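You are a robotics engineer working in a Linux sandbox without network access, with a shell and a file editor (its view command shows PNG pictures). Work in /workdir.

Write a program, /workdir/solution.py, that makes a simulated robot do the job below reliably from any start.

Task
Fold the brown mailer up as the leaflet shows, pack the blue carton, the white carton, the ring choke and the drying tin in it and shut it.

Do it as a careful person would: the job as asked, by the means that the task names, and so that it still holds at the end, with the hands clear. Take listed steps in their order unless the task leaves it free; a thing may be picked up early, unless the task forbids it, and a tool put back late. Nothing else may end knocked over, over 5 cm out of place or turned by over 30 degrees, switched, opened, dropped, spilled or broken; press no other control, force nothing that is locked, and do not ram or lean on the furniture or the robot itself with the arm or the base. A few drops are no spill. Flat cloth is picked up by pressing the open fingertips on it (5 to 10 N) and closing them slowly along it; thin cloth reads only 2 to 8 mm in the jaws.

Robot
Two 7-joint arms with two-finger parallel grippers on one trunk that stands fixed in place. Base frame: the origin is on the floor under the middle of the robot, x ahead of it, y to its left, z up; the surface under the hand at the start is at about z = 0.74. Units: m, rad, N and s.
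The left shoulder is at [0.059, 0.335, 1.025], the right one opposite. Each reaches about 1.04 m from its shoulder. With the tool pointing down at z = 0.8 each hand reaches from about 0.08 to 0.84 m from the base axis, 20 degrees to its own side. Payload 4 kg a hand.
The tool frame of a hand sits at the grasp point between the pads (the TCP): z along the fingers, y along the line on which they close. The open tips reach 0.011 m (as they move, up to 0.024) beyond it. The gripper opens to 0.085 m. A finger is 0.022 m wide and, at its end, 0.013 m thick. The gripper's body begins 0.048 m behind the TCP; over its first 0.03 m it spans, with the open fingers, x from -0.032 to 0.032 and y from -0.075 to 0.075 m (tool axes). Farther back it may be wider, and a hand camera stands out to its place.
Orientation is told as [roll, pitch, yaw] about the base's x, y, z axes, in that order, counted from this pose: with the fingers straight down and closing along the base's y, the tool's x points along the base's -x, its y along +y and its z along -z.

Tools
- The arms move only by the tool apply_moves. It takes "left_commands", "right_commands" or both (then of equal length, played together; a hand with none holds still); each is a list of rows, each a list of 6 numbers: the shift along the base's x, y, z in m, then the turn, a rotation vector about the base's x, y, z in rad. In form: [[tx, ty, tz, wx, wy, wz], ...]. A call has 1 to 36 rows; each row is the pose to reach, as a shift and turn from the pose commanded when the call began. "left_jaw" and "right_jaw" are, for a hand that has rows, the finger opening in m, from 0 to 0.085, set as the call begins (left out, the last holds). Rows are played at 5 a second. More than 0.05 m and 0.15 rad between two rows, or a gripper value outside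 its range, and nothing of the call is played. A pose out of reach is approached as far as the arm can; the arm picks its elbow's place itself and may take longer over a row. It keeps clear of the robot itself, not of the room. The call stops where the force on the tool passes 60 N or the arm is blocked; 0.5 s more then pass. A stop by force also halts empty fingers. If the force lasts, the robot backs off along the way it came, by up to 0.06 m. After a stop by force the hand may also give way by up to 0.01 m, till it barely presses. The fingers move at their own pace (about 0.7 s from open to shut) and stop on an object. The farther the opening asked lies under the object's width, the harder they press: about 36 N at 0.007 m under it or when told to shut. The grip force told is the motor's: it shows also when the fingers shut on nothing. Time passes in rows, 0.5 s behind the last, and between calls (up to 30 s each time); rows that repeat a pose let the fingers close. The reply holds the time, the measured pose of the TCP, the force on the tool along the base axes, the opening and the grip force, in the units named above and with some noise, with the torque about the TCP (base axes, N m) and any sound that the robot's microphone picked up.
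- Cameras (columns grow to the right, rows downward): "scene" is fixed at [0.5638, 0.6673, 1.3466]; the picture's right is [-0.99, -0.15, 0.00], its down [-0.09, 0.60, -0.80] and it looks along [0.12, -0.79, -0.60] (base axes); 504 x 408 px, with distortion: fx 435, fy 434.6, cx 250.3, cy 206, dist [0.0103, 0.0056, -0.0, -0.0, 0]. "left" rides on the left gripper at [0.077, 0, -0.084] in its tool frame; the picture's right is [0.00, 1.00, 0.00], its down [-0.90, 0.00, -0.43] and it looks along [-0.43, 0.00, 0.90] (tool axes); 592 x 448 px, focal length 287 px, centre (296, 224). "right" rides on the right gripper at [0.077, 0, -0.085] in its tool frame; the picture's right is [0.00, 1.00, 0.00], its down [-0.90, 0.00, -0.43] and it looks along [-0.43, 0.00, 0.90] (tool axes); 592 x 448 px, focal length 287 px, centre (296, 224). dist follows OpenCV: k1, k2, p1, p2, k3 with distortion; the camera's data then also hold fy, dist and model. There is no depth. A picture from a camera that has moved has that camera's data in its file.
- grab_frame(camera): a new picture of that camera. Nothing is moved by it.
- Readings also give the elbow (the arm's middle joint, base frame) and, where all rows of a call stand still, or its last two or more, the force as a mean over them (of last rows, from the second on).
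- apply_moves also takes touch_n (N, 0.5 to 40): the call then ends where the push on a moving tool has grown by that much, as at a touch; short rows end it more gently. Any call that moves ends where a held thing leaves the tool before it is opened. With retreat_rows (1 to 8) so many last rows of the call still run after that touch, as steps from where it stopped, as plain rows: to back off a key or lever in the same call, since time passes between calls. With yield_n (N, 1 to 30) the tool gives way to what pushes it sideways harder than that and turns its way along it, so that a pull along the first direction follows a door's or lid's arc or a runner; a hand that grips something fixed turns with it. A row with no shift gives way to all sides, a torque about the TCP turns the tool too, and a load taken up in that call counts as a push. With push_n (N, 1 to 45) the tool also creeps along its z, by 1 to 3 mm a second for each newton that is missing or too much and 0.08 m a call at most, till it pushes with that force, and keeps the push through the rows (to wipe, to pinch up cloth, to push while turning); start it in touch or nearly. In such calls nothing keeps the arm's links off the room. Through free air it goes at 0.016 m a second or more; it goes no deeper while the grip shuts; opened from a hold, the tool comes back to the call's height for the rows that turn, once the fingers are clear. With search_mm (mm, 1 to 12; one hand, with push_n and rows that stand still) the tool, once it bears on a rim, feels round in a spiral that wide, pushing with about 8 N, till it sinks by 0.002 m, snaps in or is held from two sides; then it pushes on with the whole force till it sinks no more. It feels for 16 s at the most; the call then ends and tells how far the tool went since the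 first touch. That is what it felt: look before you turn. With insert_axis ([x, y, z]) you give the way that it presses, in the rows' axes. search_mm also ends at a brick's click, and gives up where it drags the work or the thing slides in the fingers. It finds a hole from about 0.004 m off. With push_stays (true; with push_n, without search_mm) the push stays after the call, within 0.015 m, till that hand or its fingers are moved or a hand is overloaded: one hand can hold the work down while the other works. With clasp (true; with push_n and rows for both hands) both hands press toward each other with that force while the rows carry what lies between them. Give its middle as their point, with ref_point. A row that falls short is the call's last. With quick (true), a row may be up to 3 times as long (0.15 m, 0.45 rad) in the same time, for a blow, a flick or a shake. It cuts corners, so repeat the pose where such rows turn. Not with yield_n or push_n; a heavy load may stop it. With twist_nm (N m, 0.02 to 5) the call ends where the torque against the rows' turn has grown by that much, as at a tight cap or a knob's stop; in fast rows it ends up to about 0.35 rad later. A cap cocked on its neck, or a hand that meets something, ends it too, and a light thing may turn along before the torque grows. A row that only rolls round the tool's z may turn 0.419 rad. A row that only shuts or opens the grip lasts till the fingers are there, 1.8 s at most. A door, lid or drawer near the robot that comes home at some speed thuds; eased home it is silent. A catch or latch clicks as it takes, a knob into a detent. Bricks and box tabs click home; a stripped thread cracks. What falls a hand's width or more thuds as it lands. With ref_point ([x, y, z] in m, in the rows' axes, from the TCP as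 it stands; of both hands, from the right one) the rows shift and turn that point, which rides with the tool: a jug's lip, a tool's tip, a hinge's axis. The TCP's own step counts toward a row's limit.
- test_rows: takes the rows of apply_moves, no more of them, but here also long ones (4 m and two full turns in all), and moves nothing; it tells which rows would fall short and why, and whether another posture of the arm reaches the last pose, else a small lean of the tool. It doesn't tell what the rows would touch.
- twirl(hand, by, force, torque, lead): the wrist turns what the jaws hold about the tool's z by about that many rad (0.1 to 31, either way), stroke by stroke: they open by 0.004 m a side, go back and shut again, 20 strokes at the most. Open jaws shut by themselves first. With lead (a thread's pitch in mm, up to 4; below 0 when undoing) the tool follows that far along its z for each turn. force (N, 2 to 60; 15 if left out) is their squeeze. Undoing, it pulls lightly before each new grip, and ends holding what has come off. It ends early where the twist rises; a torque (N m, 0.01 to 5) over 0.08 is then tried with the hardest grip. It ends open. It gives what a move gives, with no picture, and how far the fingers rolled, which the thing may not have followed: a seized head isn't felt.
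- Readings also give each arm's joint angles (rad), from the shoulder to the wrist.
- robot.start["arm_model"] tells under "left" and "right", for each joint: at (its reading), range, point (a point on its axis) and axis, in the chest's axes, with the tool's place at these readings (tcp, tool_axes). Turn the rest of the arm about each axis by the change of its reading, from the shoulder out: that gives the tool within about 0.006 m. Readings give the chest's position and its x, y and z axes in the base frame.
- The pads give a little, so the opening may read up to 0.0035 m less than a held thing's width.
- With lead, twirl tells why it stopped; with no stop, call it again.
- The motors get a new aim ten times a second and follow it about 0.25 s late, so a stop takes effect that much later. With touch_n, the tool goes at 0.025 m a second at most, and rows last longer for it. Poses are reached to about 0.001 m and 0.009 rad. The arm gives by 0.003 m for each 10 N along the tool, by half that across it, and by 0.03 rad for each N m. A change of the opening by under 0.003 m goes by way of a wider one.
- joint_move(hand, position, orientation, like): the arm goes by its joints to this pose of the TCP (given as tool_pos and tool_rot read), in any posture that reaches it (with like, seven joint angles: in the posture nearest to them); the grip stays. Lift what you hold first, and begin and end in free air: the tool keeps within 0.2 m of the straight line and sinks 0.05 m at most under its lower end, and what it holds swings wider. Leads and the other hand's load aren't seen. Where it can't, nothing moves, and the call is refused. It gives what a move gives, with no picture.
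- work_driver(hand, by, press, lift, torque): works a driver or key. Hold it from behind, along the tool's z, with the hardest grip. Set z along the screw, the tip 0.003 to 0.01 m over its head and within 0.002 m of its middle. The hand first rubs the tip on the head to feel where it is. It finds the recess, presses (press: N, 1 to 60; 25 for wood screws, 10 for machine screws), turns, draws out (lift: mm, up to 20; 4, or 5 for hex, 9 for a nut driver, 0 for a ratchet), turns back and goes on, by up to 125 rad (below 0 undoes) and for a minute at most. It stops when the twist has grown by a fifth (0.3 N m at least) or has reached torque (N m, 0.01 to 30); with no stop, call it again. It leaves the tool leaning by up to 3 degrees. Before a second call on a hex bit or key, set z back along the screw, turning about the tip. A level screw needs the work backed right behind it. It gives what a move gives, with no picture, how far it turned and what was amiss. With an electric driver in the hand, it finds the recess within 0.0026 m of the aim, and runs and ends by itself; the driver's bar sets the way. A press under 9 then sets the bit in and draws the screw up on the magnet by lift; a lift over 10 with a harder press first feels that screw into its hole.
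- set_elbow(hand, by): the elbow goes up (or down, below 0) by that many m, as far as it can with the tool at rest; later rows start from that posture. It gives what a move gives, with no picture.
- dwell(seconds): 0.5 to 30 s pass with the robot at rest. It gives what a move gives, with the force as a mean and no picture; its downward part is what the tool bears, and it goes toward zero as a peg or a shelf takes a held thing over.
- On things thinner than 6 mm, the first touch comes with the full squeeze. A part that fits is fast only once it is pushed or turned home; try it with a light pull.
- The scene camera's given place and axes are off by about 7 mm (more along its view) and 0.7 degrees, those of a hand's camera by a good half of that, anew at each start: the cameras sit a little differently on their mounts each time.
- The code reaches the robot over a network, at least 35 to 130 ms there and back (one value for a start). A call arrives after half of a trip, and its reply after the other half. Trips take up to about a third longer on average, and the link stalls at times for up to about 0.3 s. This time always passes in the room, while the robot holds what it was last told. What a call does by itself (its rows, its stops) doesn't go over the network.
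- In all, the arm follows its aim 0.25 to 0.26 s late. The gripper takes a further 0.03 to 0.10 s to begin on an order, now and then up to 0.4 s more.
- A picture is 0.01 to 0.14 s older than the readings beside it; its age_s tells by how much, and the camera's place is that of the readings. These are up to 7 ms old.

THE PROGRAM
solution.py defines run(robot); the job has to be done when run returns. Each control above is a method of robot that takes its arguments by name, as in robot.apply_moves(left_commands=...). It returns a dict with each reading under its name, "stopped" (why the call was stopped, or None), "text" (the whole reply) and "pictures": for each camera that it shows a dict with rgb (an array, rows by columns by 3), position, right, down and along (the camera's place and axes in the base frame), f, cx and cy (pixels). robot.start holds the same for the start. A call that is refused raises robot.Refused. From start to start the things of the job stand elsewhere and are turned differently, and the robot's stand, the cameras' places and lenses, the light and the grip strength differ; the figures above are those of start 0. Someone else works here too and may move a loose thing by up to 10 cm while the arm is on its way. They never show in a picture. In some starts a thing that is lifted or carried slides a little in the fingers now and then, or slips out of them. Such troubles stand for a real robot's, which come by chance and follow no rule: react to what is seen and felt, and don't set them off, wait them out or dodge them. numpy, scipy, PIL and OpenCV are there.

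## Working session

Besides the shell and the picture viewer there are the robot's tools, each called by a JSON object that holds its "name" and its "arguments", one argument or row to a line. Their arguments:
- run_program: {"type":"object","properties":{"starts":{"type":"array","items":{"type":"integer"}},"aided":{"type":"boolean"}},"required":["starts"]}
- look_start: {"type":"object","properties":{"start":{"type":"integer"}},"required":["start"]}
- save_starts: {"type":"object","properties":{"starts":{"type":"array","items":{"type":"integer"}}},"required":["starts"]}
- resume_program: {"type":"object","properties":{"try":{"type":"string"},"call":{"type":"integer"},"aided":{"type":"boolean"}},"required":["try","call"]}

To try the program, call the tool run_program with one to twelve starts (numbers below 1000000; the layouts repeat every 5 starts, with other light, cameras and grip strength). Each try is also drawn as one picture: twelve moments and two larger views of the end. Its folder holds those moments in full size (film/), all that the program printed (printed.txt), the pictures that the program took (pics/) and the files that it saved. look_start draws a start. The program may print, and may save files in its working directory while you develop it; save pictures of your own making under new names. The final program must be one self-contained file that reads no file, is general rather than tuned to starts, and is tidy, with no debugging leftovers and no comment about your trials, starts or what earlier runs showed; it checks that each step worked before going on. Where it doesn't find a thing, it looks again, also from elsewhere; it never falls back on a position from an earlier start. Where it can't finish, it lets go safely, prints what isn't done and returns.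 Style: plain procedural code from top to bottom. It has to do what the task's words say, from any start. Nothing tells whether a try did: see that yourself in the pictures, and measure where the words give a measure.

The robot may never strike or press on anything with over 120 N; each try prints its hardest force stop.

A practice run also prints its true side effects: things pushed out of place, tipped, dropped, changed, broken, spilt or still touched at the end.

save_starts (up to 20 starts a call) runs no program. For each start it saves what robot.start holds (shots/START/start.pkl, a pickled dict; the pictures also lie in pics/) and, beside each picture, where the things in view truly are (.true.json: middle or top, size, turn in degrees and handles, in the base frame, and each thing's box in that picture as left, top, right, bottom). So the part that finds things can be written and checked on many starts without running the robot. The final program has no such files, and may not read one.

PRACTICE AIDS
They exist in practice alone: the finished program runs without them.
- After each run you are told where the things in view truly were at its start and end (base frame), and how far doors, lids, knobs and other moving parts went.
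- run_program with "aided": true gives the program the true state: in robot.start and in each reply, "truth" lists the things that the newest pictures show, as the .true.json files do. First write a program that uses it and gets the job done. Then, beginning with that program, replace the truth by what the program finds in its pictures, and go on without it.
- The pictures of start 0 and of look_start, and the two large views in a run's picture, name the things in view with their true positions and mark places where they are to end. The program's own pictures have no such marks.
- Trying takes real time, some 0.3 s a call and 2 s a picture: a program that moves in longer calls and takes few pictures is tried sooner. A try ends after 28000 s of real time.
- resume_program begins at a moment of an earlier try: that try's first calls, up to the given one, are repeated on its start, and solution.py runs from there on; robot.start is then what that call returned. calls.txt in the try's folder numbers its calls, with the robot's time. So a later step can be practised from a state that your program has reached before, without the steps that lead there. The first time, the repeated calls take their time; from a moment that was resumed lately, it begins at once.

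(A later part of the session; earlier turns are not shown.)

```bash
cd /workdir; cat src/10_motion.py src/20_mailer.py
```

```text
import math
import re

import cv2
import numpy as np
from scipy.spatial.transform import Rotation

HAND = {1: 'left', -1: 'right'}          # a side is +1 (left) or -1 (right)
DOWN = np.diag([-1.0, 1.0, -1.0])        # tool axes at orientation [0, 0, 0]
STATE = {}
KNOWN = {}


class Trouble(Exception):
    """A step did not go as planned."""


# ---------------------------------------------------------------- geometry
# Lengths are in mm and angles in degrees; only the robot's calls use m and rad.
# A pose is a 4 x 4 matrix.  The mailer's frame has its origin on the table under
# the middle of the bottom, u toward the lid, v to the left and z up.

def sin(angle):
    return math.sin(math.radians(angle))


def cos(angle):
    return math.cos(math.radians(angle))


def shift(x, y, z):
    pose = np.eye(4)
    pose[:3, 3] = x, y, z
    return pose


def turn(axis, angle, about=None):
    a, b = {'x': (1, 2), 'y': (2, 0), 'z': (0, 1)}[axis]
    pose = np.eye(4)
    pose[a, a] = pose[b, b] = cos(angle)
    pose[b, a], pose[a, b] = sin(angle), -sin(angle)
    if about is not None:
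        pose[:3, 3] = np.asarray(about) - pose[:3, :3] @ about
    return pose


def carried(pose, points):
    return np.asarray(points, float) @ pose[:3, :3].T + pose[:3, 3]


def flat_pose(x, y, yaw):
    return shift(x, y, KNOWN['table']) @ turn('z', yaw)


def yaw_of(pose):
    return np.degrees(np.arctan2(pose[1, 0], pose[0, 0]))


def finger_length(opening):
    """How far the fingertips reach beyond the grasp point."""
    return 24 + 0.0674 * opening - 0.002634 * opening ** 2


def tips(point, side=0, out=0, back=0, spin=0, opening=0):
    """Tool pose with the middle of the fingertips at point.

    The hand leans by out toward its own side and by back toward the robot.  At
    spin 0 the fingers close along v and the camera faces the robot; at spin 90
    they close along u and the camera is on the inner side.
    """
    pose = turn('x', -side * out) @ turn('y', -back) @ turn('z', side * spin)
    pose[:3, :3] = pose[:3, :3] @ DOWN
    pose[:3, 3] = np.asarray(point, float) - pose[:3, 2] * finger_length(opening)
    return pose


def against(panel, radius, along, **lean):
    """Tool pose whose closed fingertip touches the outside of a panel.

    panel is a frame on the crease: x runs across the panel, y along the crease and
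    z into the box.  The fingertip lies radius from the crease.
    """
    axes = tips((0, 0, 0), **lean)[:3, :3]
    depth = 1.5 + np.abs(panel[:3, 2] @ axes[:, :2]) @ (11, 8)
    return tips((panel @ (radius, along, -depth, 1))[:3], **lean)


# ------------------------------------------------------------------ motion

def reading(side, name):
    return np.array(STATE['reply'][f'{HAND[side]}_{name}'], float)


def measured(side):
    pose = shift(*1000 * reading(side, 'tool_pos'))
    pose[:3, :3] = Rotation.from_euler('xyz', reading(side, 'tool_rot')).as_matrix() @ DOWN
    return pose


def gap(side):
    return 1000 * float(reading(side, 'gripper_width'))


def difference(a, b):
    """Shift and rotation vector (rad) that lead from pose a to pose b."""
    return b[:3, 3] - a[:3, 3], Rotation.from_matrix(b[:3, :3] @ a[:3, :3].T).as_rotvec()


def between(a, b, part):
    offset, rotation = difference(a, b)
    pose = shift(*a[:3, 3] + part * offset)
    pose[:3, :3] = cv2.Rodrigues(part * rotation)[0] @ a[:3, :3]
    return pose


def spin_of(side, pose):
    """How far the hand is turned about its fingers, within the range of its wrist."""
    x, z = pose[:3, 0], pose[:3, 2]
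    level = x + x[2] / (1 - z[2]) * (z - (0, 0, 1))
    return (side * np.degrees(np.arctan2(-level[1], -level[0])) + 45) % 360 - 45


def blend(side, a, b, count):
    """count poses that lead from a to b, turning the wrist the way that it can go."""
    spin = spin_of(side, b) - spin_of(side, a)
    b = b @ turn('z', side * spin)
    return [between(a, b, part) @ turn('z', -side * spin * part) for part in np.arange(1, count + 1) / count]


def rows_needed(side, a, b, step):
    poses = blend(side, a, b, 8)
    return max(np.linalg.norm(b[:3, 3] - a[:3, 3]) / step, 8 * np.linalg.norm(difference(a, poses[0])[1]) / 0.135)


def rows_along(paths, step):
    """Cut the hands' paths into equally many rows of step mm at the most."""
    count = max(len(path) for path in paths.values())
    paths = {side: [STATE['aim'][side]] + list(path) + [path[-1]] * (count - len(path))
             for side, path in paths.items()}
    rows = {side: [] for side in paths}
    for i in range(count):
        n = max(1, int(np.ceil(max(rows_needed(side, path[i], path[i + 1], step) for side, path in paths.items()) - 1e-3)))
        for side, path in paths.items():
            rows[side] += blend(side, path[i], path[i + 1], n)
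    return rows


def move(paths, step=40, jaws=None, rest=0, carrying=False, **options):
    """Lead the hands through paths = {side: [poses]}, step mm a row; return why it stopped."""
    rows = {side: poses + poses[-1:] * rest for side, poses in rows_along(paths, step).items()}
    jaws = {f'{HAND[side]}_jaw': float(opening) / 1000 for side, opening in (jaws or {}).items()}
    resumptions = 0 if carrying else 6
    while any(rows.values()):
        if -1 in rows and reading(-1, 'elbow')[1] < -0.52:
            STATE['reply'] = STATE['robot'].set_elbow(hand='right', by=0.15)     # keeps it off the room's wall
        call = {}
        for side, poses in rows.items():
            steps = [difference(STATE['aim'][side], pose) for pose in poses[:36]]
            call[f'{HAND[side]}_commands'] = [[*map(float, d / 1000), *map(float, w)] for d, w in steps]
        reply = STATE['reply'] = STATE['robot'].apply_moves(**call, **jaws, **options)
        why = reply['stopped'] or next((key for key in reply if 'out of reach' in key), None)
        jaws = {}
        if not why:
            STATE['aim'].update({side: poses[:36][-1] for side, poses in rows.items()})
            rows = {side: poses[36:] for side, poses in rows.items()}
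            continue
        aims = STATE['aim']
        STATE['aim'] = {side: measured(side) for side in HAND}      # a stop makes both hands give up their aims
        if 'left the tool' not in why or not resumptions:
            return why
        # Card that slides off a pushing finger is reported like a lost load.
        resumptions -= 1
        row = min(int(re.search(r'row (\d+)', why).group(1)), len(next(iter(rows.values()))))
        rows = rows_along({side: rows[side][row - 1:] if side in rows else [aims[side]] for side in HAND}, step)
    return None


def move_both(paths, **options):
    """Like move, but the hands have to get there."""
    why = move(paths, **options)
    if why:
        raise Trouble(f'a hand did not get through: {why}')


def go(side, *path, jaw=None, **options):
    move_both({side: path}, jaws=None if jaw is None else {side: jaw}, **options)


def take_posture(side, pose, joints):
    """Bring the hand to a pose in free air, with the arm's joints near these."""
    orientation = Rotation.from_matrix(pose[:3, :3] @ DOWN).as_euler('xyz')
    STATE['reply'] = STATE['robot'].joint_move(hand=HAND[side], position=(pose[:3, 3] / 1000).tolist(),
                                               orientation=orientation.tolist(), like=joints)
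    STATE['aim'][side] = measured(side)


def set_jaw(side, opening):
    go(side, STATE['aim'][side], jaw=opening, rest=2)


def rise(side, height, jaw=None):
    go(side, shift(0, 0, height) @ STATE['aim'][side], jaw=jaw)


def bear_down(side, force, most=20):
    """Lower the hand's aim, by most mm at the most, till it presses with about this force."""
    for _ in range(6):
        depth = min((force - reading(side, 'force')[2]) / 2, most)
        if depth < 1:
            break
        go(side, shift(0, 0, -depth) @ STATE['aim'][side], step=3, rest=2)
        most -= depth
    if reading(side, 'force')[2] < 0.6 * force:
        raise Trouble(f'the {HAND[side]} hand found nothing to press on')


def withdraw(side, length, jaw=None):
    """Draw the hand back along its fingers."""
    go(side, STATE['aim'][side] @ shift(0, 0, -length), jaw=jaw)


def wait(seconds):
    STATE['reply'] = STATE['robot'].dwell(seconds=seconds)
# -------------------------------------------------------------- the mailer
# KNOWN holds the mailer's place, the angles of its creases (0 is flat), the table's
# height and the errors of the hand cameras' mounts, all as last measured.

LID = 114.5             # from the lid's crease to the tuck's crease
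FRONT_HINGE = (-59, 0, 1.5)
BACK_HINGE = (59, 0, 1.5)
ENDS = {-1: 'front', 1: 'back'}
CREASES = ['front wall', 'back wall', 'lid', 'tuck'] + [
    f'{hand} {part}' for hand in HAND.values()
    for part in ('front ear', 'back ear', 'outer wall', 'wall top', 'inner wall', 'wing')]


def mailer_frame(known=KNOWN):
    return shift(known['x'], known['y'], known['table']) @ turn('z', known['yaw'])


# A panel's frame lies on its crease: x runs across the panel, y along the crease and z into the box.

def wall_frame(end, angle):
    return turn('z', 90 - 90 * end) @ shift(59, 0, 1.5) @ turn('y', -angle)


def ear_frame(end, side, wall, angle):
    return wall_frame(end, wall) @ turn('z', 90 * side * end) @ shift(95, 0, 0) @ turn('y', -angle)


def side_frame(side, angle):
    return turn('z', 90 * side) @ shift(98.4, 0, 1.5) @ turn('y', -angle)


def lid_frame(angle, wall=89):
    return wall_frame(1, wall) @ shift(57.5, 0, 0) @ turn('y', -angle)


def wing_frame(side, angle, lid):
    return lid @ turn('z', 90 * side) @ shift(87, 0, 0) @ turn('y', -angle)


def mailer_panels(known):
    """The corners of each panel of the 3 mm card, in the base frame."""
    def both(*half):
        return [(x, y * sign) for x, y in half for sign in (1, -1)]

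    lid = lid_frame(known['lid'], known['back wall'])
    panels = [(shift(0, 0, 1.5), both((-59, 98.4), (59, 98.4))),
              (wall_frame(-1, known['front wall']), both((0, 95), (58, 95))),
              (wall_frame(1, known['back wall']), both((0, 95), (57.5, 95))),
              (lid, both((0, 87), (LID, 87))),
              (lid @ shift(LID, 0, 0) @ turn('y', -known['tuck']), both((0, 82.5), (34, 82.5), (46, 76), (52.5, 64)))]
    for side, hand in HAND.items():
        outer = side_frame(side, known[f'{hand} outer wall'])
        top = outer @ shift(57.9, 0, 0) @ turn('y', -known[f'{hand} wall top'])
        inner = top @ shift(6.7, 0, 0) @ turn('y', -known[f'{hand} inner wall'])
        wing = (0, 1.5), (18, 9.5), (28.5, 19.5), (41, 36.5), (49, 50.5), (49, 90.5), (0, 108)
        panels += [(outer, both((0, 60.5), (57.9, 60.5))), (top, both((0, 58), (6.7, 56.5))),
                   (inner, both((0, 56.5), (56.8, 53))),
                   (wing_frame(side, known[f'{hand} wing'], lid), [(x, -side * y) for x, y in wing])]
        for end, name in ENDS.items():
            ear = (0, 3), (54, 3), (55, 39.7), (30, 54), (0, 56)
            frame = ear_frame(end, side, known[f'{name} wall'], known[f'{hand} {name} ear'])
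            panels.append((frame, [(x, -side * end * y) for x, y in ear]))
    place = mailer_frame(known)
    return [carried(place @ frame, [(x, y, z) for x, y in outline for z in (-1.5, 1.5)]) for frame, outline in panels]
```

```bash
cd /workdir; cat src/50_fold.py
```

```text
# ------------------------------------------------------- front and back wall

OVERHANG_U = -72        # where the table's edge lies under the blank while it is tipped


def slide_blank(blank, goal):
    """Press a fingertip of each hand on a side panel and slide the blank along the table."""
    def press(frame, z):
        return {side: [frame @ tips((0, side * 185, z), side, back=15, opening=30)] for side in HAND}
    move(press(blank, 20), jaws={1: 30, -1: 30})
    move(press(blank, 1), step=6)
    move(press(between(blank, goal, 1.15), 1), step=3, rest=1)
    move(press(goal, 25))


def fold_back_wall(blank):
    """Tip the blank over the table's edge, take the lid between the left fingers and swing it over."""
    def hold(u, z):
        return blank @ tips((u, 0, z + 9), -1, back=55, opening=50)

    def lid(angle, v=80, hinge=BACK_HINGE, out=90):
        lag = turn('y', max(0, angle - 115) * 0.7, (187, 0, 1.5))
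        return blank @ turn('y', -angle, hinge) @ lag @ tips((187, v, 1.5), 1, out=out, spin=180, opening=20)

    edge = KNOWN['edge'] - KNOWN['x'], 0, 0
    go(-1, hold(-60, 60), hold(-108, 20), jaw=50)
    go(1, blank @ tips((100, 230, 200), 1, out=30, spin=90), lid(35, 175, edge, 80), lid(20, 175, edge, 80), jaw=50)
    go(-1, *[blank @ turn('y', -a, edge) @ np.linalg.inv(blank) @ hold(-108, 3) for a in (0, 8, 16, 25)], step=6, rest=1)
    note('tipped', -1)
    go(1, lid(20, 120, edge, 80), lid(20, 80, edge), step=20)
    set_jaw(1, 20)
    go(-1, hold(-108, 20), hold(-60, 50), hold(-10, 40), step=15)
    go(-1, hold(-10, 20), hold(-10, -3), step=6, rest=3)
    note('held', 1, -1)
    go(1, *[lid(x) for x in np.linspace(50, 143, 12)], step=14, rest=3)
    note('lid', 1, -1)
    wait(15)
    go(1, *[lid(a) for a in (130, 115, 100, 85, 80)], step=15)
    go(1, lid(80, 190), jaw=50)
    go(-1, hold(-10, 20), hold(-40, 50), blank @ tips((-60, -150, 110), -1, out=20, spin=45))


def fold_front_wall(blank):
    """Hold the bottom down and lift the overhanging front wall from below."""
    def hold(u, z):
        return blank @ tips((u, 12, z + 4), -1, out=20, spin=90)

    def push(angle):
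        return blank @ against(wall_frame(-1, angle), 38, -18, side=1, back=np.interp(angle, (20, 90), (65, 55)))

    start = shift(0, 0, -22) @ push(0)
    go(1, blank @ tips((-120, 120, 90), 1, back=15), blank @ tips((-145, 40, 40), 1, back=45), shift(-40, 0, 0) @ start, jaw=0)
    go(-1, shift(0, -40, 0) @ hold(-25, 90), hold(-25, 12), jaw=0)
    go(-1, hold(-25, -7), step=4, rest=3)
    note('hold', -1)
    go(1, start, step=15)
    for a, b in ((0, 40), (40, 85)):
        go(1, *[push(x) for x in np.linspace(a, b, 6)], step=8, rest=3)
        note(f'front {b}', 1, -1)
    go(1, push(60), push(38), step=15)
    go(-1, hold(-25, 8), hold(15, 8), hold(15, -7), step=8, rest=3)
    note('hold', 1, -1)
    for a, b in ((45, 85), (85, 135)):
        go(1, *[push(x) for x in np.linspace(a, b, 6)], step=8, rest=3)
        note(f'front {b}', 1, -1)
    wait(15)
    go(1, *[push(a) for a in (120, 100, 80, 60)], shift(-30, 0, 30) @ push(60), step=15)
    go(-1, shift(0, -40, 0) @ hold(15, 90))
    go(1, blank @ tips((-120, 120, 110), 1, back=15))


# ------------------------------------------------------- ears and side walls

def wall_grip(side, wall, v, height=24, out=25, opening=0):
    """Tool pose that pinches the front wall, the fingertips height above its crease."""
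    return turn('y', wall - 90, FRONT_HINGE) @ tips((-59, v, 1.5 + height), side, out=out, spin=90, opening=opening)


def pinch_front_wall(blank, side, wall):
    grip = blank @ wall_grip(side, wall, side * 20)
    go(side, blank @ tips((-50, side * 90, 130), side, out=20, spin=90), grip @ shift(0, 0, -60), jaw=30)
    go(side, grip, step=15)
    set_jaw(side, 0)
    note('pinched', side)
    go(side, shift(0, 0, -3) @ grip, step=3, rest=3)
    note('pressed', side)


def fold_ear(blank, end, side, wall):
    """Push one ear round with a fingertip, well past square because it springs back."""
    def push(angle):
        return blank @ against(ear_frame(end, side, wall, angle), 31, -26 * side * end, side=side, out=50, back=15 * (end > 0), spin=180)

    start = shift(10 * end, 0, 0) @ push(0)
    go(side, shift(0, side * 70, 50) @ start, shift(0, side * 40, 0) @ start, jaw=0)
    go(side, start, step=20)
    for a, b in ((0, 90), (90, 150)):
        go(side, *[push(x) for x in np.linspace(a, b, 7)], step=10, rest=3)
        note(f'ear {b}', side, -side)
    wait(3)
    go(side, *[push(x) for x in (130, 110, 90, 70, 60)], shift(0, side * 50, 20) @ push(60), step=20)
    note('ear done')


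def crease_side(blank, side):
    """Rock the blank in the other hand, slip a finger under the side flap and bend it up."""
    def push(angle):
        return blank @ against(side_frame(side, angle), 98, 0, side=side, out=50, spin=90)

    held = STATE['aim'][-side]
    under = blank @ tips((0, side * 205, 13), side, out=50, spin=90)
    go(side, shift(0, side * 45, 90) @ under, shift(0, side * 40, 0) @ under, jaw=0)
    go(-side, blank @ turn('x', side * 10, (0, -side * 98, 0)) @ np.linalg.inv(blank) @ shift(0, 0, 3) @ held, step=8, rest=3)
    note('rocked', -side)
    go(side, under, step=15)
    go(-side, held, step=8, rest=3)
    note('flat', side, -side)
    go(side, *[push(a) for a in range(15, 106, 10)], step=15, rest=3)
    note('creased', side, -side)
    go(side, *[push(a) for a in (90, 70, 50, 35)], shift(0, side * 40, 10) @ push(35), step=25)
    note('free')


def hold_walls_upright(blank, side):
    """Set a fingertip on the top edge of each ear and close: that draws both walls upright."""
    def press(z, opening):
        return blank @ tips((0, side * 99, z), side, out=5, spin=90, opening=opening)

    go(side, shift(-25, 0, 0) @ press(110, 70), press(72, 70), jaw=70)
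    for z, opening in ((57, 70), (53, 50), (48.5, 30), (44, 14)):
        go(side, press(z, opening), step=4, jaw=opening, rest=3)
        note(f'ears {opening}', side)


def roll_side(blank, side):
    """Raise the outer wall, roll the inner wall over it with one finger and pinch the two together."""
    def straddle(v, z, out, opening=45):
        """The tip of the inner finger's pad is at v, z."""
        middle = 0, side * (v + opening / 2 * cos(out)), z - opening / 2 * sin(out)
        return blank @ tips(middle, side, out=out, back=20, spin=180, opening=opening)

    go(side, straddle(225, 82, 50), straddle(187, 55, 50), jaw=45)
    go(side, *[straddle(*p) for p in ((167, 75, 50), (144, 88, 50), (118, 96, 48), (92, 97, 45))], step=12)
    go(side, *[straddle(*p) for p in ((74, 92, 38), (63, 79, 25), (59, 63, 15), (58, 50, 8), (58, 34, 0), (60, 18, 0))], step=8, rest=2)
    note('rolled', side, -side)
    for v, z, opening in ((71, 18, 32), (79, 19.5, 23), (85, 21, 16), (91, 22, 8)):
        go(side, straddle(v, z, 0, opening), step=3, jaw=opening, rest=3)
        note(f'close {opening}', side, -side)
    for z in (17, 12):
        go(side, straddle(91, z, 0, 8), step=2, rest=3)
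        note(f'drag {z}', side, -side)
    set_jaw(side, 22)
    rise(side, 70)
    note('up')


def press_side(blank, side):
    """Press on the rolled wall till its tabs click home."""
    def press(z):
        return blank @ tips((0, side * 93, z), side, back=20, spin=180)

    go(side, press(80), jaw=0, rest=3)
    go(side, press(66), step=8)
    for z in (58, 54, 50, 46):
        go(side, press(z), step=2, rest=3)
        note(f'press {z}', side, -side)
    rise(side, 60)


def release_front_wall(side):
    set_jaw(side, 30)
    withdraw(side, 80)
```

```bash
cd /workdir; cat src/30_seeing.py src/60_pack.py
```

```text
# ------------------------------------------------------------------ seeing

SURVEY_POSTURE = [-0.49, 0.29, -0.84, 1.58, 0.35, 1.08, 2.72]
WATCH_POSTURE = [-0.53, 0.73, -0.48, 1.51, -0.42, 1.11, 1.93]
MOUNT_ERRORS = {'right': 3, 'down': 3, 'along': 6, 'pitch': 0.4, 'pan': 0.4, 'roll': 0.4}


def take_view(side):
    """A picture of a hand's camera, as warmth (red against blue) and light, both relative to the mat."""
    picture = STATE['robot'].grab_frame(camera=HAND[side])['pictures'][HAND[side]]
    pose = shift(*1000 * np.array(picture['position']))
    pose[:3, :3] = np.column_stack([picture['right'], picture['down'], picture['along']])
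    colour = np.log(cv2.GaussianBlur(np.float32(picture['rgb']), (0, 0), 0.7) + 4)
    view = {'side': side, 'pose': pose, 'f': picture['f'], 'centre': np.array([picture['cx'], picture['cy']]) - 0.5}
    warmth, light = colour[..., 0] - colour[..., 2], colour.mean(axis=2)
    if side not in STATE['mat']:
        grid = [(x, side * y, KNOWN['table']) for x in range(510, 800, 10) for y in range(150, 500, 10)]
        on_table = sampled(np.dstack([warmth, light]), project(view, np.array(grid)))
        on_table = on_table[on_table[:, 1] > np.nanpercentile(on_table[:, 1], 80) - 0.5]
        STATE['mat'][side] = np.median(on_table[on_table[:, 0] < np.percentile(on_table[:, 0], 15) + 0.1], axis=0)
    view['warmth'], view['light'] = warmth - STATE['mat'][side][0], light - STATE['mat'][side][1]
    return view


def camera_pose(view, known=KNOWN):
    right, down, along, pitch, pan, roll = (known[view['side'], name] for name in MOUNT_ERRORS)
    return view['pose'] @ shift(right, down, along) @ turn('x', pitch) @ turn('y', pan) @ turn('z', roll)


def project(view, points, known=KNOWN):
    local = carried(np.linalg.inv(camera_pose(view, known)), points)
    return view['centre'] + view['f'] * local[:, :2] / np.maximum(local[:, 2:], 20)


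def sampled(image, pixels):
    """The image's values at the pixels; NaN outside it."""
    pixels = np.float32(pixels)[None]
    return cv2.remap(np.float32(image), pixels[..., 0], pixels[..., 1], cv2.INTER_NEAREST, borderValue=(np.nan,) * 4)[0]


def silhouette(view, solids, known=KNOWN):
    """The part of the picture that these convex solids cover."""
    image = np.zeros(view['light'].shape, np.uint8)
    pixels = np.int32(np.round(16 * project(view, np.vstack(solids), known)))
    for corners in np.split(pixels, np.cumsum([len(solid) for solid in solids])[:-1]):
        cv2.fillConvexPoly(image, cv2.convexHull(corners), 1, shift=4)
    return image


def fit_solids(views, masks, solids_of, guess, spread, scales):
    """Adjust the numbers named in spread till the solids cover, in each view, what its mask shows.

    A mask is 1 on the thing, 0 beside it and NaN where something may hide it.  spread tells how
    far each number may be from the guess; scales are the sizes of blur, from coarse to fine.
    """
    def errors(values):
        known = {**guess, **dict(zip(spread, values))}
        solids = solids_of(known)
        return [np.nan_to_num(silhouette(view, solids, known) - mask) for view, mask in zip(views, masks)]

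    def blurred(values, scale):
        small = [cv2.resize(e, None, fx=1 / scale, fy=1 / scale, interpolation=cv2.INTER_AREA) for e in errors(values)]
        return np.concatenate([cv2.GaussianBlur(image, (0, 0), 1).ravel() for image in small])

    start, width = np.array([guess[name] for name in spread], float), np.array(list(spread.values()), float)
    values = start.copy()
    for scale in scales:
        error = blurred(values, scale)
        probes = np.minimum(width / 2, scale / 2)
        slope = np.column_stack([blurred(values + probe, scale) - blurred(values - probe, scale) for probe in np.diag(probes)]) / (2 * probes)
        weighted = slope.T * (4 / (1 + (error / 0.3) ** 2))
        values -= np.linalg.solve(weighted @ slope + np.diag(width ** -2), weighted @ error + (values - start) / width ** 2)
    return {**guess, **dict(zip(spread, values))}


def card_mask(view):
    mask = np.clip((view['warmth'] - 0.2) / 0.25, 0, 1)
    fingers = view['light'] < -1
    fingers[:250] &= view['warmth'][:250] < 0.4
    mask[cv2.dilate(cv2.morphologyEx(np.uint8(fingers), cv2.MORPH_OPEN, np.ones((5, 5))), np.ones((11, 11))) > 0] = np.nan
    return mask


def watch_pose(side):
    """From here a hand's camera sees the whole mailer, and the hand is clear of it."""
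    return mailer_frame() @ tips((10, side * 240, 175), side, out=40, spin=90)


def survey_pose(side):
    return flat_pose(545, side * 270, 0) @ tips((0, 0, 310), side, back=18)


def views_from(poses, jaw=None):
    move_both({side: [pose] for side, pose in poses.items()}, jaws=None if jaw is None else dict.fromkeys(poses, jaw), rest=2)
    return [take_view(side) for side in poses]


def fit_mailer(views, spread, scales=(16, 16, 8, 8, 4, 4, 2, 2)):
    """Measure the mailer; return how many mm its outline is off on average."""
    masks = [card_mask(view) for view in views]
    KNOWN.update(fit_solids(views, masks, mailer_panels, KNOWN, {'x': 40, 'y': 40, 'yaw': 20, **spread}, scales))


def look_at_mailer(expected=None):
    expected = expected or {}
    KNOWN.update(expected)
    move_both({side: [watch_pose(side)] for side in HAND}, rest=1)
    for side in HAND:
        if np.abs(reading(side, 'joint angles') - WATCH_POSTURE).max() > 0.35:
            print('    Q', side, np.round(reading(side, 'joint angles'), 1).tolist())
            take_posture(side, watch_pose(side), WATCH_POSTURE)
            wait(0.5)
    views = [take_view(side) for side in HAND]
    fit_mailer(views, {name: 8 for name in CREASES if KNOWN[name]})
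    return mailer_frame()
# ----------------------------------------------------------------- packing

# Length, width and height; then where it is set down in the box (u, v) and the hand's lean there.
ITEMS = {'blue carton': ((56, 36, 22), (4, -25, 12)), 'white carton': ((56, 36, 22), (4, 25, 12)),
         'ring choke': ((40, 40, 20), (-18, 0, 8)), 'drying tin': ((34, 34, 20), (28, 0, 22))}
PLACES = {}             # name: x, y, yaw as last seen


def item_corners(name, place):
    length, width, height = ITEMS[name][0]
    if length == width:
        outline = [(width / 2 * cos(a), width / 2 * sin(a)) for a in range(0, 360, 20)]
    else:
        outline = [(a * length / 2, b * width / 2) for a in (1, 0, -1) for b in (1, 0, -1)]
    return carried(flat_pose(*place), [(x, y, z) for x, y in outline for z in (0, height)])


def clearance(pose, opening, skipped):
    """About how near the hand in this pose comes to the mailer and to the items but one."""
    points = [item_corners(name, place) for name, place in PLACES.items() if name != skipped]
    points += [(part * panel[:, None] + (1 - part) * panel).reshape(-1, 3) for panel in mailer_panels(KNOWN) for part in (0.2, 0.5)]
    points = np.vstack(points)
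    points = points[points[:, 2] > KNOWN['table'] + 2]
    balls = np.array([(0, 0, -80, 45), (78, 0, -95, 25), (30, 0, -150, 55), (0, 0, -230, 50)] + [
        (0, sign * (opening / 2 + y), z, radius) for sign in (1, -1) for y, z, radius in ((6, 10, 12), (20, -35, 25))])
    return (np.linalg.norm(carried(pose, balls[:, :3])[:, None] - points, axis=2) - balls[:, 3:]).min()


def in_reach(side, pose):
    wrist = (pose @ (0, 0, -311, 1))[:3] - STATE['shoulder'][side]
    return max(np.linalg.norm(wrist), np.linalg.norm(wrist + (0, 0, 90))) < 715 and -15 < spin_of(side, pose) < 314


def choose_grip(name, place, leans, lengthwise=False):
    """The handiest way to take an item: side, frame under the hand, lean and width; or None."""
    length, width, _ = ITEMS[name][0]
    turns = [(a, width) for a in range(0, 360, 15 if length == width else 180)] + [(90, length), (270, length)] * lengthwise
    options = []
    for side in HAND:
        for angle, span in turns:
            for lean in leans:
                frame = flat_pose(*place) @ turn('z', angle)
                pose = frame @ tips((0, 0, 8), side, back=lean, opening=span)
                if side * place[1] > -80 and in_reach(side, pose):
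                    room = min(clearance(pose, span + 20, name), 15)
                    if room > 2:
                        options.append((abs(spin_of(side, pose) - 20) / 10 + lean - 3 * room - side * place[1] / 10, side, frame, lean, span))
    return min(options, key=lambda option: option[0])[1:] if options else None


def pick(name, leans, lengthwise=False):
    """Take an item; return the side, the tool's pose in the frame under the item, and the width."""
    side, frame, lean, width = choose_grip(name, PLACES[name], leans, lengthwise)
    grip = tips((0, 0, 8), side, back=lean, opening=width)
    go(side, *around_lid(side, frame, 130, grip), shift(0, 0, 90) @ frame @ grip, jaw=85, rest=2)
    look_at_item(side, name)
    go(side, shift(0, 0, 35) @ frame @ grip, jaw=width + 20)
    go(side, frame @ grip, step=12, rest=1)
    set_jaw(side, width - 8)
    note('picked ' + name, side)
    return side, grip, width


def around_lid(side, frame, height, grip):
    """Poses beside the box and level with the frame, by which a hand keeps off the upright lid."""
    u, v = (np.linalg.inv(mailer_frame()) @ frame)[:2, 3]
    spot = mailer_frame() @ (u, side * max(side * v, 270), height, 1)
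    return [shift(*spot[:3]) @ turn('z', yaw_of(frame)) @ grip]


def look_at_item(side, name):
    take_view(side)


def set_down(side, goal, width, *way):
    go(side, shift(0, 0, 40) @ STATE['aim'][side], *way, shift(0, 0, 8) @ goal, step=25, carrying=True)
    go(side, goal, step=4, rest=2)
    note('down', side)
    set_jaw(side, width + 6)
    rise(side, 90)


def pack_item(name):
    u, v, lean = ITEMS[name][1]
    box = mailer_frame()
    side, grip, width = pick(name, [lean])
    beside = box @ shift(0, side * 265, 75) @ grip
    goal = box @ shift(u, v, 3) @ grip
    set_down(side, goal, width, *around_lid(side, STATE['aim'][side] @ np.linalg.inv(grip), 45, grip), beside, shift(0, 0, 72) @ goal)
    del PLACES[name]
    if v:
        push_aside(box, side, np.sign(v))
    go(side, box @ tips((5, 0, 110), side, back=12), jaw=85, rest=2)
    take_view(side)
    go(side, shift(0, 0, 50) @ beside)


def push_aside(box, side, toward):
    def finger(v, z):
        return box @ tips((7, toward * v, z), side, back=12)

    go(side, finger(-14, 60), jaw=0, rest=2)
    go(side, finger(-14, 9), step=15)
    go(side, finger(26, 9), step=6, rest=1)
    note('pushed', side)
    go(side, finger(20, 12), finger(10, 85))


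def in_the_way(name, place):
    """Whether an item lies where the card or the hands are going to pass."""
    zones = [(between(mailer_frame(), work_frame(), part), zone) for part in (0, 0.5, 1) for zone in CARD_ZONES]
    for frame, (low, high, half) in zones + [(work_frame(), zone) for zone in HAND_ZONES]:
        u, v, _ = carried(np.linalg.inv(frame), item_corners(name, place)).T
        if ((low < u) & (u < high) & (abs(v) < half)).any():
            return True
    return False


# From u, to u, and half the width.
CARD_ZONES = (-127, 125, 160), (-70, 70, 232), (125, 295, 146)
HAND_ZONES = (-130, 60, 290), (60, 120, 240), (120, 240, 190)


def put_aside(name):
    """Move an item to the nearest free spot from which it can be packed."""
    x, y, _ = PLACES[name]
    side, grip, width = pick(name, (0, 15, 30), lengthwise=True)
    yaw = 0 if width == ITEMS[name][0][1] else 90
    spots = sorted(((a, side * b) for a in range(530, 740, 20) for b in range(220, 440, 20)), key=lambda spot: math.dist(spot, (x, y)))
    for spot in spots:
        goal = flat_pose(*spot, 0) @ grip
        apart = all(math.dist(spot, place[:2]) > 95 for other, place in PLACES.items() if other != name)
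        near = [(spot[0] + a, spot[1] + b, yaw) for a in (-12, 12) for b in (-12, 12)]
        if apart and not any(in_the_way(name, place) for place in near) and in_reach(side, shift(25, 0, 0) @ flat_pose(*spot, 0) @ tips((0, 0, 8), side)):
            break
    set_down(side, goal, width, shift(0, 0, 40) @ goal)
    PLACES[name] = (*spot, yaw)


def clear_space():
    for name in list(PLACES):
        if in_the_way(name, PLACES[name]) or not choose_grip(name, PLACES[name], [ITEMS[name][1][2]]):
            put_aside(name)
```

```bash
cd /workdir; cat src/70_shut.py src/80_job.py dev/hooks.py dev/x7.py dev/x8.py dev/off.py dev/mk2.sh dev/log.sh dev/last.sh
```

```text
# ---------------------------------------------------------------- shutting

def lid_grip(side, along, v):
    """Tool pose that pinches the upright lid from above, the fingertips along mm from its crease."""
    return tips((lid_frame(0) @ (along, v, 0, 1))[:3], side, out=12, spin=90)


def fold_wing(box, side):
    """One hand holds the top of the lid while a finger of the other pushes the wing round."""
    def push(angle):
        return box @ against(wing_frame(side, angle, lid_frame(0)), 35, -70 * side, side=side, out=65, spin=180)

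    grip = box @ lid_grip(-side, LID - 7, side * 40)
    go(side, box @ tips((20, side * 250, 150), side, out=40, spin=140), jaw=0)
    go(-side, box @ tips((-10, -side * 120, 260), -side, out=12, spin=90), grip @ shift(0, 0, -80), jaw=50)
    go(-side, grip, step=20)
    set_jaw(-side, 0)
    go(-side, shift(0, 0, -2.5) @ grip, step=3, rest=2)
    note('pinched', -side)
    start = shift(12, 0, 0) @ push(0)
    go(side, shift(0, side * 55, 10) @ start, start, step=25)
    for a, b in ((0, 90), (90, 152)):
        go(side, *[push(x) for x in np.linspace(a, b, 7)], step=10, rest=3)
        note(f'wing {b}', side, -side)
    wait(3)
    go(side, *[push(x) for x in (130, 110, 90, 70, 60)], shift(0, side * 60, 10) @ push(60), step=20)
    set_jaw(-side, 30)


def hold_box(box, side):
    def press(z):
        return box @ tips((-10, side * 103, z), side, out=26, spin=270)

    go(side, shift(0, side * 70, 0) @ press(110), press(72), jaw=0)
    go(side, press(58), step=4, rest=2)
    bear_down(side, 18)
    note('holding', side)


def crease_tuck(box, side):
    grip = lid_grip(side, LID + 11, 0)
    crease = (lid_frame(0) @ (LID, 0, 0, 1))[:3]
    go(side, box @ tips((-10, side * 150, 270), side, out=12, spin=90), box @ grip @ shift(0, 0, -65), jaw=50)
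    go(side, box @ grip, step=15)
    set_jaw(side, 0)
    go(side, *[box @ turn('y', -a, crease) @ grip for a in np.linspace(0, 105, 12)], step=15, rest=2)
    note('tuck', side, -side)
    back = box @ turn('y', -55, crease) @ grip
    go(side, *[box @ turn('y', -a, crease) @ grip for a in (90, 72, 55)], step=15)
    set_jaw(side, 30)
    go(side, back @ shift(0, 0, -65))
    note('tuck free')


def close_lid(box, side):
    def on_lid(lid, depth, lean, opening=48):
        """The far fingertip on the lid, depth mm behind the tuck's crease; lean is against the lid."""
        middle = lid_frame(lid) @ (LID - depth + opening / 2 * sin(lean), 10 * side, opening / 2 * cos(lean) - 1.5, 1)
        return box @ tips(middle[:3], side, back=lid - 1 - lean, spin=90, opening=opening)

    def cradle(lid, tuck, radius=39, opening=48):
        """The same, with the near fingertip on the tuck."""
        lean = np.degrees(np.arccos((radius * sin(tuck) - 1.5 * cos(tuck) + 1.5) / opening))
        return on_lid(lid, opening * sin(lean) - radius * cos(tuck) - 1.5 * sin(tuck), lean)

    go(side, shift(-15, 0, 0) @ on_lid(0, -65, 0, 75), on_lid(-4, -50, 0, 75), jaw=75)
    go(side, on_lid(-4, 15, 0, 75), step=15)
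    go(side, *[on_lid(a, 15, 1.2 * a, 75) for a in range(0, 51, 10)], step=12, rest=1)
    note('pushed', side, -side)
    go(side, cradle(50, 50), step=8, jaw=48, rest=2)
    note('cradled', side, -side)
    for angles in ((60, 70, 80), (90, 100, 110, 117)):
        go(side, *[cradle(50, a) for a in angles], step=6, rest=2)
        note(f'tuck {angles[-1]}', side, -side)
    for angles in ((55, 60), (64, 68)):
        go(side, *[cradle(a, 117) for a in angles], step=6, rest=2)
        note(f'lid {angles[-1]}', side, -side)
    go(side, on_lid(70, 44, 50), on_lid(75, 42, 65), on_lid(80, 40, 79), step=6, rest=2)
    note('let go', side, -side)
    go(side, *[on_lid(a, 40, a - 1) for a in (85, 90, 95)], step=5, rest=2)
    note('shut', side, -side)
    wait(5)
    rise(side, 60)
    note('off')
# ----------------------------------------------------------------- the job

def begin(robot):
    STATE.update(robot=robot, reply=robot.start, mat={})
    STATE['aim'] = {side: measured(side) for side in HAND}
    STATE['shoulder'] = {side: np.array([59, side * 335, 1025]) for side in HAND}
    KNOWN.update(dict.fromkeys(CREASES + [(side, name) for side in HAND for name in MOUNT_ERRORS], 0.0))
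    KNOWN.update(x=600.0, y=0.0, yaw=0.0, table=740.0)


def survey():
    for side in HAND:
        take_posture(side, survey_pose(side), SURVEY_POSTURE)
    views = views_from({side: survey_pose(side) for side in HAND}, jaw=85)
    fit_mailer(views, {}, (32, 32, 32, 16, 16, 8, 8, 4))
    views += views_from({side: watch_pose(side) for side in HAND})
    views += views_from({side: mailer_frame() @ tips((90, side * 130, 125), side, back=10, spin=180) for side in HAND})
    fit_mailer(views, {'table': 20, **{(side, name): size for side in HAND for name, size in MOUNT_ERRORS.items()}}, (8, 8, 4, 4, 2, 2))
    move_both({side: [watch_pose(side)] for side in HAND})


def work_frame():
    return flat_pose(KNOWN['edge'] - OVERHANG_U, 0, 0)


def align_blank():
    for _ in range(5):
        blank = look_at_mailer()
        if np.abs(blank - work_frame())[:2, 3].max() < 4 and abs(yaw_of(blank)) < 1.5:
            return
        slide_blank(blank, work_frame())
        KNOWN.update(x=work_frame()[0, 3], y=0, yaw=0)


def do_job():
    survey()
    clear_space()
    align_blank()
    fold_back_wall(mailer_frame())
    fold_front_wall(look_at_mailer({'back wall': 76}))
    box = look_at_mailer({'front wall': 74})
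    for side in (1, -1):
        hand = HAND[side]
        pinch_front_wall(box, -side, KNOWN['front wall'])
        fold_ear(box, -1, side, KNOWN['front wall'])
        fold_ear(box, 1, side, KNOWN['back wall'])
        release_front_wall(-side)
        box = look_at_mailer({f'{hand} front ear': 84, f'{hand} back ear': 84})
    for side in (-1, 1):
        hand = HAND[side]
        pinch_front_wall(box, -side, KNOWN['front wall'])
        go(-side, box @ shift(0, 0, -4) @ wall_grip(-side, 88, -side * 20), step=5, rest=3)
        crease_side(box, side)
        if side == -1:
            release_front_wall(-side)
            box = look_at_mailer({f'{hand} outer wall': 45, f'{hand} wall top': 5, f'{hand} inner wall': 3})
            hold_walls_upright(box, -side)
        roll_side(box, side)
        press_side(box, side)
        if side == -1:
            rise(-side, 60)
        else:
            release_front_wall(-side)
        box = look_at_mailer({'front wall': 90, 'back wall': 89, f'{hand} outer wall': 89.5, f'{hand} wall top': 94, f'{hand} inner wall': 85,
                              f'{hand} front ear': 89.5, f'{hand} back ear': 89.5})
    for name in ITEMS:
        pack_item(name)
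    box = look_at_mailer({'lid': 1})
    fold_wing(box, -1)
    withdraw(1, 80)
    go(1, box @ tips((-10, 150, 260), 1, out=12, spin=90))
    box = look_at_mailer({'right wing': 86})
    fold_wing(box, 1)
    withdraw(-1, 80)
    go(-1, box @ tips((-10, -150, 260), -1, out=12, spin=90))
    box = look_at_mailer({'left wing': 86})
    hold_box(box, 1)
    crease_tuck(box, -1)
    close_lid(box, -1)
    rise(1, 60)
    look_at_mailer({'lid': 90, 'tuck': 89})


# ---- dev hooks
import builtins
LOG = []
def print(*a): LOG.append(' '.join(str(x) for x in a))
def short(n): return ''.join(w[0] for w in n[13:].split()).upper()
TR = {}; SHOW = ''
def absorb(r):
    if 'truth' in r:
        TR.clear()
        for t in r['truth']: TR[short(t['name']) if 'now' in t else t['name']] = t
def ang(n): return TR[n]['now'] if n in TR else None
def true_frame():
    t = TR['brown mailer']; return flat_pose(t['centre'][0] * 1000, t['centre'][1] * 1000, t['yaw'] + 90)
def note(tag='', *sides):
    r = STATE['reply']; absorb(r); B = STATE.get('B', np.eye(4)); m = TR.get('brown mailer')
    s = f"[{STATE['robot'].n}] {r['time']:.0f}s {tag}"
    for side in sides:
        p = (np.linalg.inv(B) @ measured(side) @ shift(0, 0, finger_length(gap(side))))[:3, 3]
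        h = HAND[side]; F = r.get(h + '_mean force', r[h + '_force'])
        s += f" | {h[0]} {np.round(p).astype(int).tolist()} F{np.round(F, 1).tolist()} w{gap(side):.1f} e{r[h + '_elbow'][1]:.2f}"
    s += ' | ' + ' '.join(sorted(f"{k}={t['now']:.1f}" for k, t in TR.items() if 'now' in t and abs(t['now']) > 1.5 and (k.startswith(tuple(x for x in SHOW if x != 'L')) or k in SHOW or not SHOW)))
    if m: s += f" M{[round(c * 1000) for c in m['centre']]} y{m['yaw'] + 90:.0f} t{m['tilt']}"
    print(s)
def snap(*cams):
    for c in cams:
        r = STATE['robot'].grab_frame(camera=c); absorb(r)
        if 'truth' in r: STATE['reply'] = dict(STATE['reply'], truth=r['truth'])
BASEKEYS = {'stopped', 'text', 'time', 'truth', 'pictures', 'chest position', 'chest axes', 'arm_model'} | {h + '_' + k for h in ('left', 'right') for k in ('tool_pos', 'tool_rot', 'force', 'torque', 'gripper_width', 'grasp_force', 'joint angles', 'elbow', 'mean force')}
class Spy:
    def __init__(s, robot): s.r = robot; s.start = robot.start; s.Refused = robot.Refused; s.n = 0
    def __getattr__(s, name):
        def f(**k):
            r = getattr(s.r, name)(**k); s.n += 1; absorb(r)
            odd = [f'{a}: {str(v)[:90]}' for a, v in r.items() if a not in BASEKEYS and not any(x in a for x in ('allow a turn', 'so far', 'mean force', 'stopped in', 'still pressing', 'taken'))]
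            odd += [l[:100] for l in r.get('text', '').split('\n') if any(w in l.lower() for w in ('click', 'sound', 'thud', 'heard', 'crack'))]
            if odd or r.get('stopped'): print(f'   !{s.n}', name, (r.get('stopped') or '')[:130], *odd)
            if 'right_elbow' in r and name != 'grab_frame':
                if (r['right_elbow'][1] < -0.52 and 'right_commands' in k) or name == 'set_elbow': print(f'   !{s.n}', name, r['right_elbow'])
                for h in ('left', 'right'):
                    q = np.array(r[h + '_joint angles']); m = np.minimum(q - [-3.054, -2.199, -3.054, 0.035, -3.054, -2.042, -3.054], [3.054, 2.199, 3.054, 2.531, 3.054, 2.042, 3.054] - q)
                    if m.min() < 0.04 and h + '_commands' in k: print(f'   !{s.n} limit', h, m.argmin() + 1)
            return r
        return f
def run(robot):
    try:
        robot = Spy(robot); begin(robot); absorb(robot.start); main(robot)
    except Exception as e:
        import traceback; print(traceback.format_exc()[-900:])
    finally:
        builtins.print('\n'.join(LOG)); builtins.print(' ' * 2500 + '.')

import json as _json
NAMES = {'front wall': 'FW', 'back wall': 'BW', 'lid': 'L', 'tuck': 'TF'}
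for _h in ('left', 'right'):
    for _p, _s in (('front ear', 'FE'), ('back ear', 'BE'), ('outer wall', 'OW'), ('wall top', 'WT'), ('inner wall', 'IW'), ('wing', 'LW')): NAMES[f'{_h} {_p}'] = _h[0].upper() + _s
SEEN = {}; RECORD = []; USE_TRUTH = True; FRESH = {}
_take_view = take_view
def take_view(side):
    v = _take_view(side); SEEN.update(TR); FRESH.update(TR)
    RECORD.append(dict(call=STATE['robot'].n, side=side, truth=dict(TR), known={str(k): float(x) for k, x in KNOWN.items()}, places={k: list(map(float, p)) for k, p in PLACES.items()}))
    _json.dump(RECORD, open('record.json', 'w'))
    return v
def true_known():
    K = {n: FRESH[s]['now'] for n, s in NAMES.items() if s in FRESH}
    if 'brown mailer' in FRESH:
        t = FRESH['brown mailer']; K.update(x=t['centre'][0] * 1000, y=t['centre'][1] * 1000, yaw=t['yaw'] + 90)
    return K
def true_places():
    for n in ITEMS:
        if n in FRESH:
            t = FRESH[n]; p = (t['centre'][0] * 1000, t['centre'][1] * 1000, t['yaw'])
            if n in PLACES and math.dist(p[:2], PLACES[n][:2]) > 6: print('MOVED', n, PLACES[n], p)
            if n in PLACES or 'edge' not in KNOWN: PLACES[n] = p
_look = look_at_mailer
def look_at_mailer(expected=None):
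    FRESH.clear(); _look(expected)
    if 'DRY' in globals(): return mailer_frame()
    snap('scene'); FRESH.update(TR); K = true_known()
    print(f"LOOK [{STATE['robot'].n}] {STATE['reply']['time']:.0f}s", ' '.join(f"{NAMES.get(k, k)}={v:.0f}({KNOWN[k] - v:+.1f})" for k, v in K.items() if KNOWN[k] or abs(v) > 3))
    KNOWN.update({k: v for k, v in K.items() if KNOWN[k] or k in 'x y yaw'}); true_places(); STATE['B'] = mailer_frame()
    return mailer_frame()
_survey = survey
def survey():
    _survey()
    if 'DRY' in globals(): return
    snap('scene'); FRESH.update(TR); K = true_known(); true_places()
    print('SURVEY', {k: round(KNOWN[k] - K[k], 1) for k in ('x', 'y', 'yaw')}, {k: round(float(v), 1) for k, v in KNOWN.items() if v and k not in K}, PLACES)
    KNOWN.update({k: K[k] for k in ('x', 'y', 'yaw')}, table=740.0)
    KNOWN['edge'] = min(EDGES.items(), key=lambda e: math.dist(e[0], (K['x'], K['y'], K['yaw'])))[1]
EDGES = {(610, -42, -4): 480, (608, -44, 9): 480, (602, 3, -6): 480, (608, 32, 8): 480, (623, -51, 15): 480}
def main(robot):
    do_job()
def main(robot):
    global SHOW; SHOW = ('RI', 'RO', 'RW')
    blank = STATE['B'] = flat_pose(551, 4, -1); side = -1
    def straddle(v, z, out, opening=45):
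        middle = 0, side * (v + opening / 2 * cos(out)), z - opening / 2 * sin(out)
        return blank @ tips(middle, side, out=out, back=20, spin=180, opening=opening)
    go(side, straddle(85, 15, 0, 16), step=2, rest=2); snap('scene'); note('down', side)
    go(side, straddle(86, 12, 0, 16), step=2, rest=2); snap('scene'); note('down', side)
    go(side, straddle(91, 9, 0, 8), step=2, jaw=8, rest=2); snap('scene'); note('close', side)
    go(side, straddle(91, 6, 0, 8), step=2, rest=2); snap('scene'); note('drag', side)
    set_jaw(side, 40); snap('scene'); note('open', side)
"""helpers for offline vision tests"""
import sys, json, time, numpy as np, cv2, pickle, glob, os
sys.path.insert(0,'/workdir'); sys.path.insert(0,'/workdir/dev')
import types
m=types.ModuleType('m'); exec(compile('\n\n'.join(open(f).read() for f in sorted(glob.glob('/workdir/src/[1-8]*.py'))),'src','exec'),m.__dict__)
from vis import load
class Player:
    def __init__(s): s.start=pickle.load(open('/workdir/shots/0/start.pkl','rb')); s.next=None
    def grab_frame(s,camera): return {'pictures':{camera:s.next}}
P=Player()
def reset(): m.begin(P)
def view(f):
    P.next=load(f); v=m.take_view(1 if 'left' in f else -1); v['rgb']=P.next['rgb']; v['file']=f; return v
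def overlay(views,solids,known=None,masks=None,out='/workdir/pics/a.png',cols=3,scale=1):
    ims=[]
    for i,v in enumerate(views):
        im=v['rgb'].copy(); S=m.silhouette(v,solids[i] if isinstance(solids,tuple) else solids,known[i] if isinstance(known,tuple) else known or m.KNOWN)
        if masks is not None: im[np.isnan(masks[i])]=im[np.isnan(masks[i])]//2+np.uint8([0,0,90])
        cs,_=cv2.findContours(S,cv2.RETR_LIST,cv2.CHAIN_APPROX_NONE); cv2.drawContours(im,cs,-1,(255,0,0),1); ims.append(im[::-1,::-1])
    while len(ims)%cols: ims.append(ims[0]*0)
    im=np.vstack([np.hstack(ims[i:i+cols]) for i in range(0,len(ims),cols)])
    cv2.imwrite(out,cv2.resize(im,None,fx=scale,fy=scale,interpolation=cv2.INTER_AREA)[...,::-1])
#!/bin/bash
# usage: mk2.sh experiment.py  -> solution.py = src parts + hooks + experiment
cd /workdir; (for f in src/[1-8]*.py; do cat $f; echo; echo; done; cat dev/hooks.py "$@") > solution.py
python3 -m py_compile solution.py
#!/bin/bash
# log.sh runs/DIR [grep pattern] [width]
sed 's/ *$//' $1/printed.txt | grep -v '^ *\.$' | sed 's/; the commanded pose is now the measured one//; s/apply_moves stopped in //; s/np.float64//g' | grep -E "${2:-.}" | cut -c1-${3:-210}
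#!/bin/bash
d=$(ls -dt /workdir/runs/*/ | sed -n "${1:-1}p"); echo $d; sed 's/ *$//' $d/printed.txt | grep -v '^ *\.$' | cut -c1-260
```

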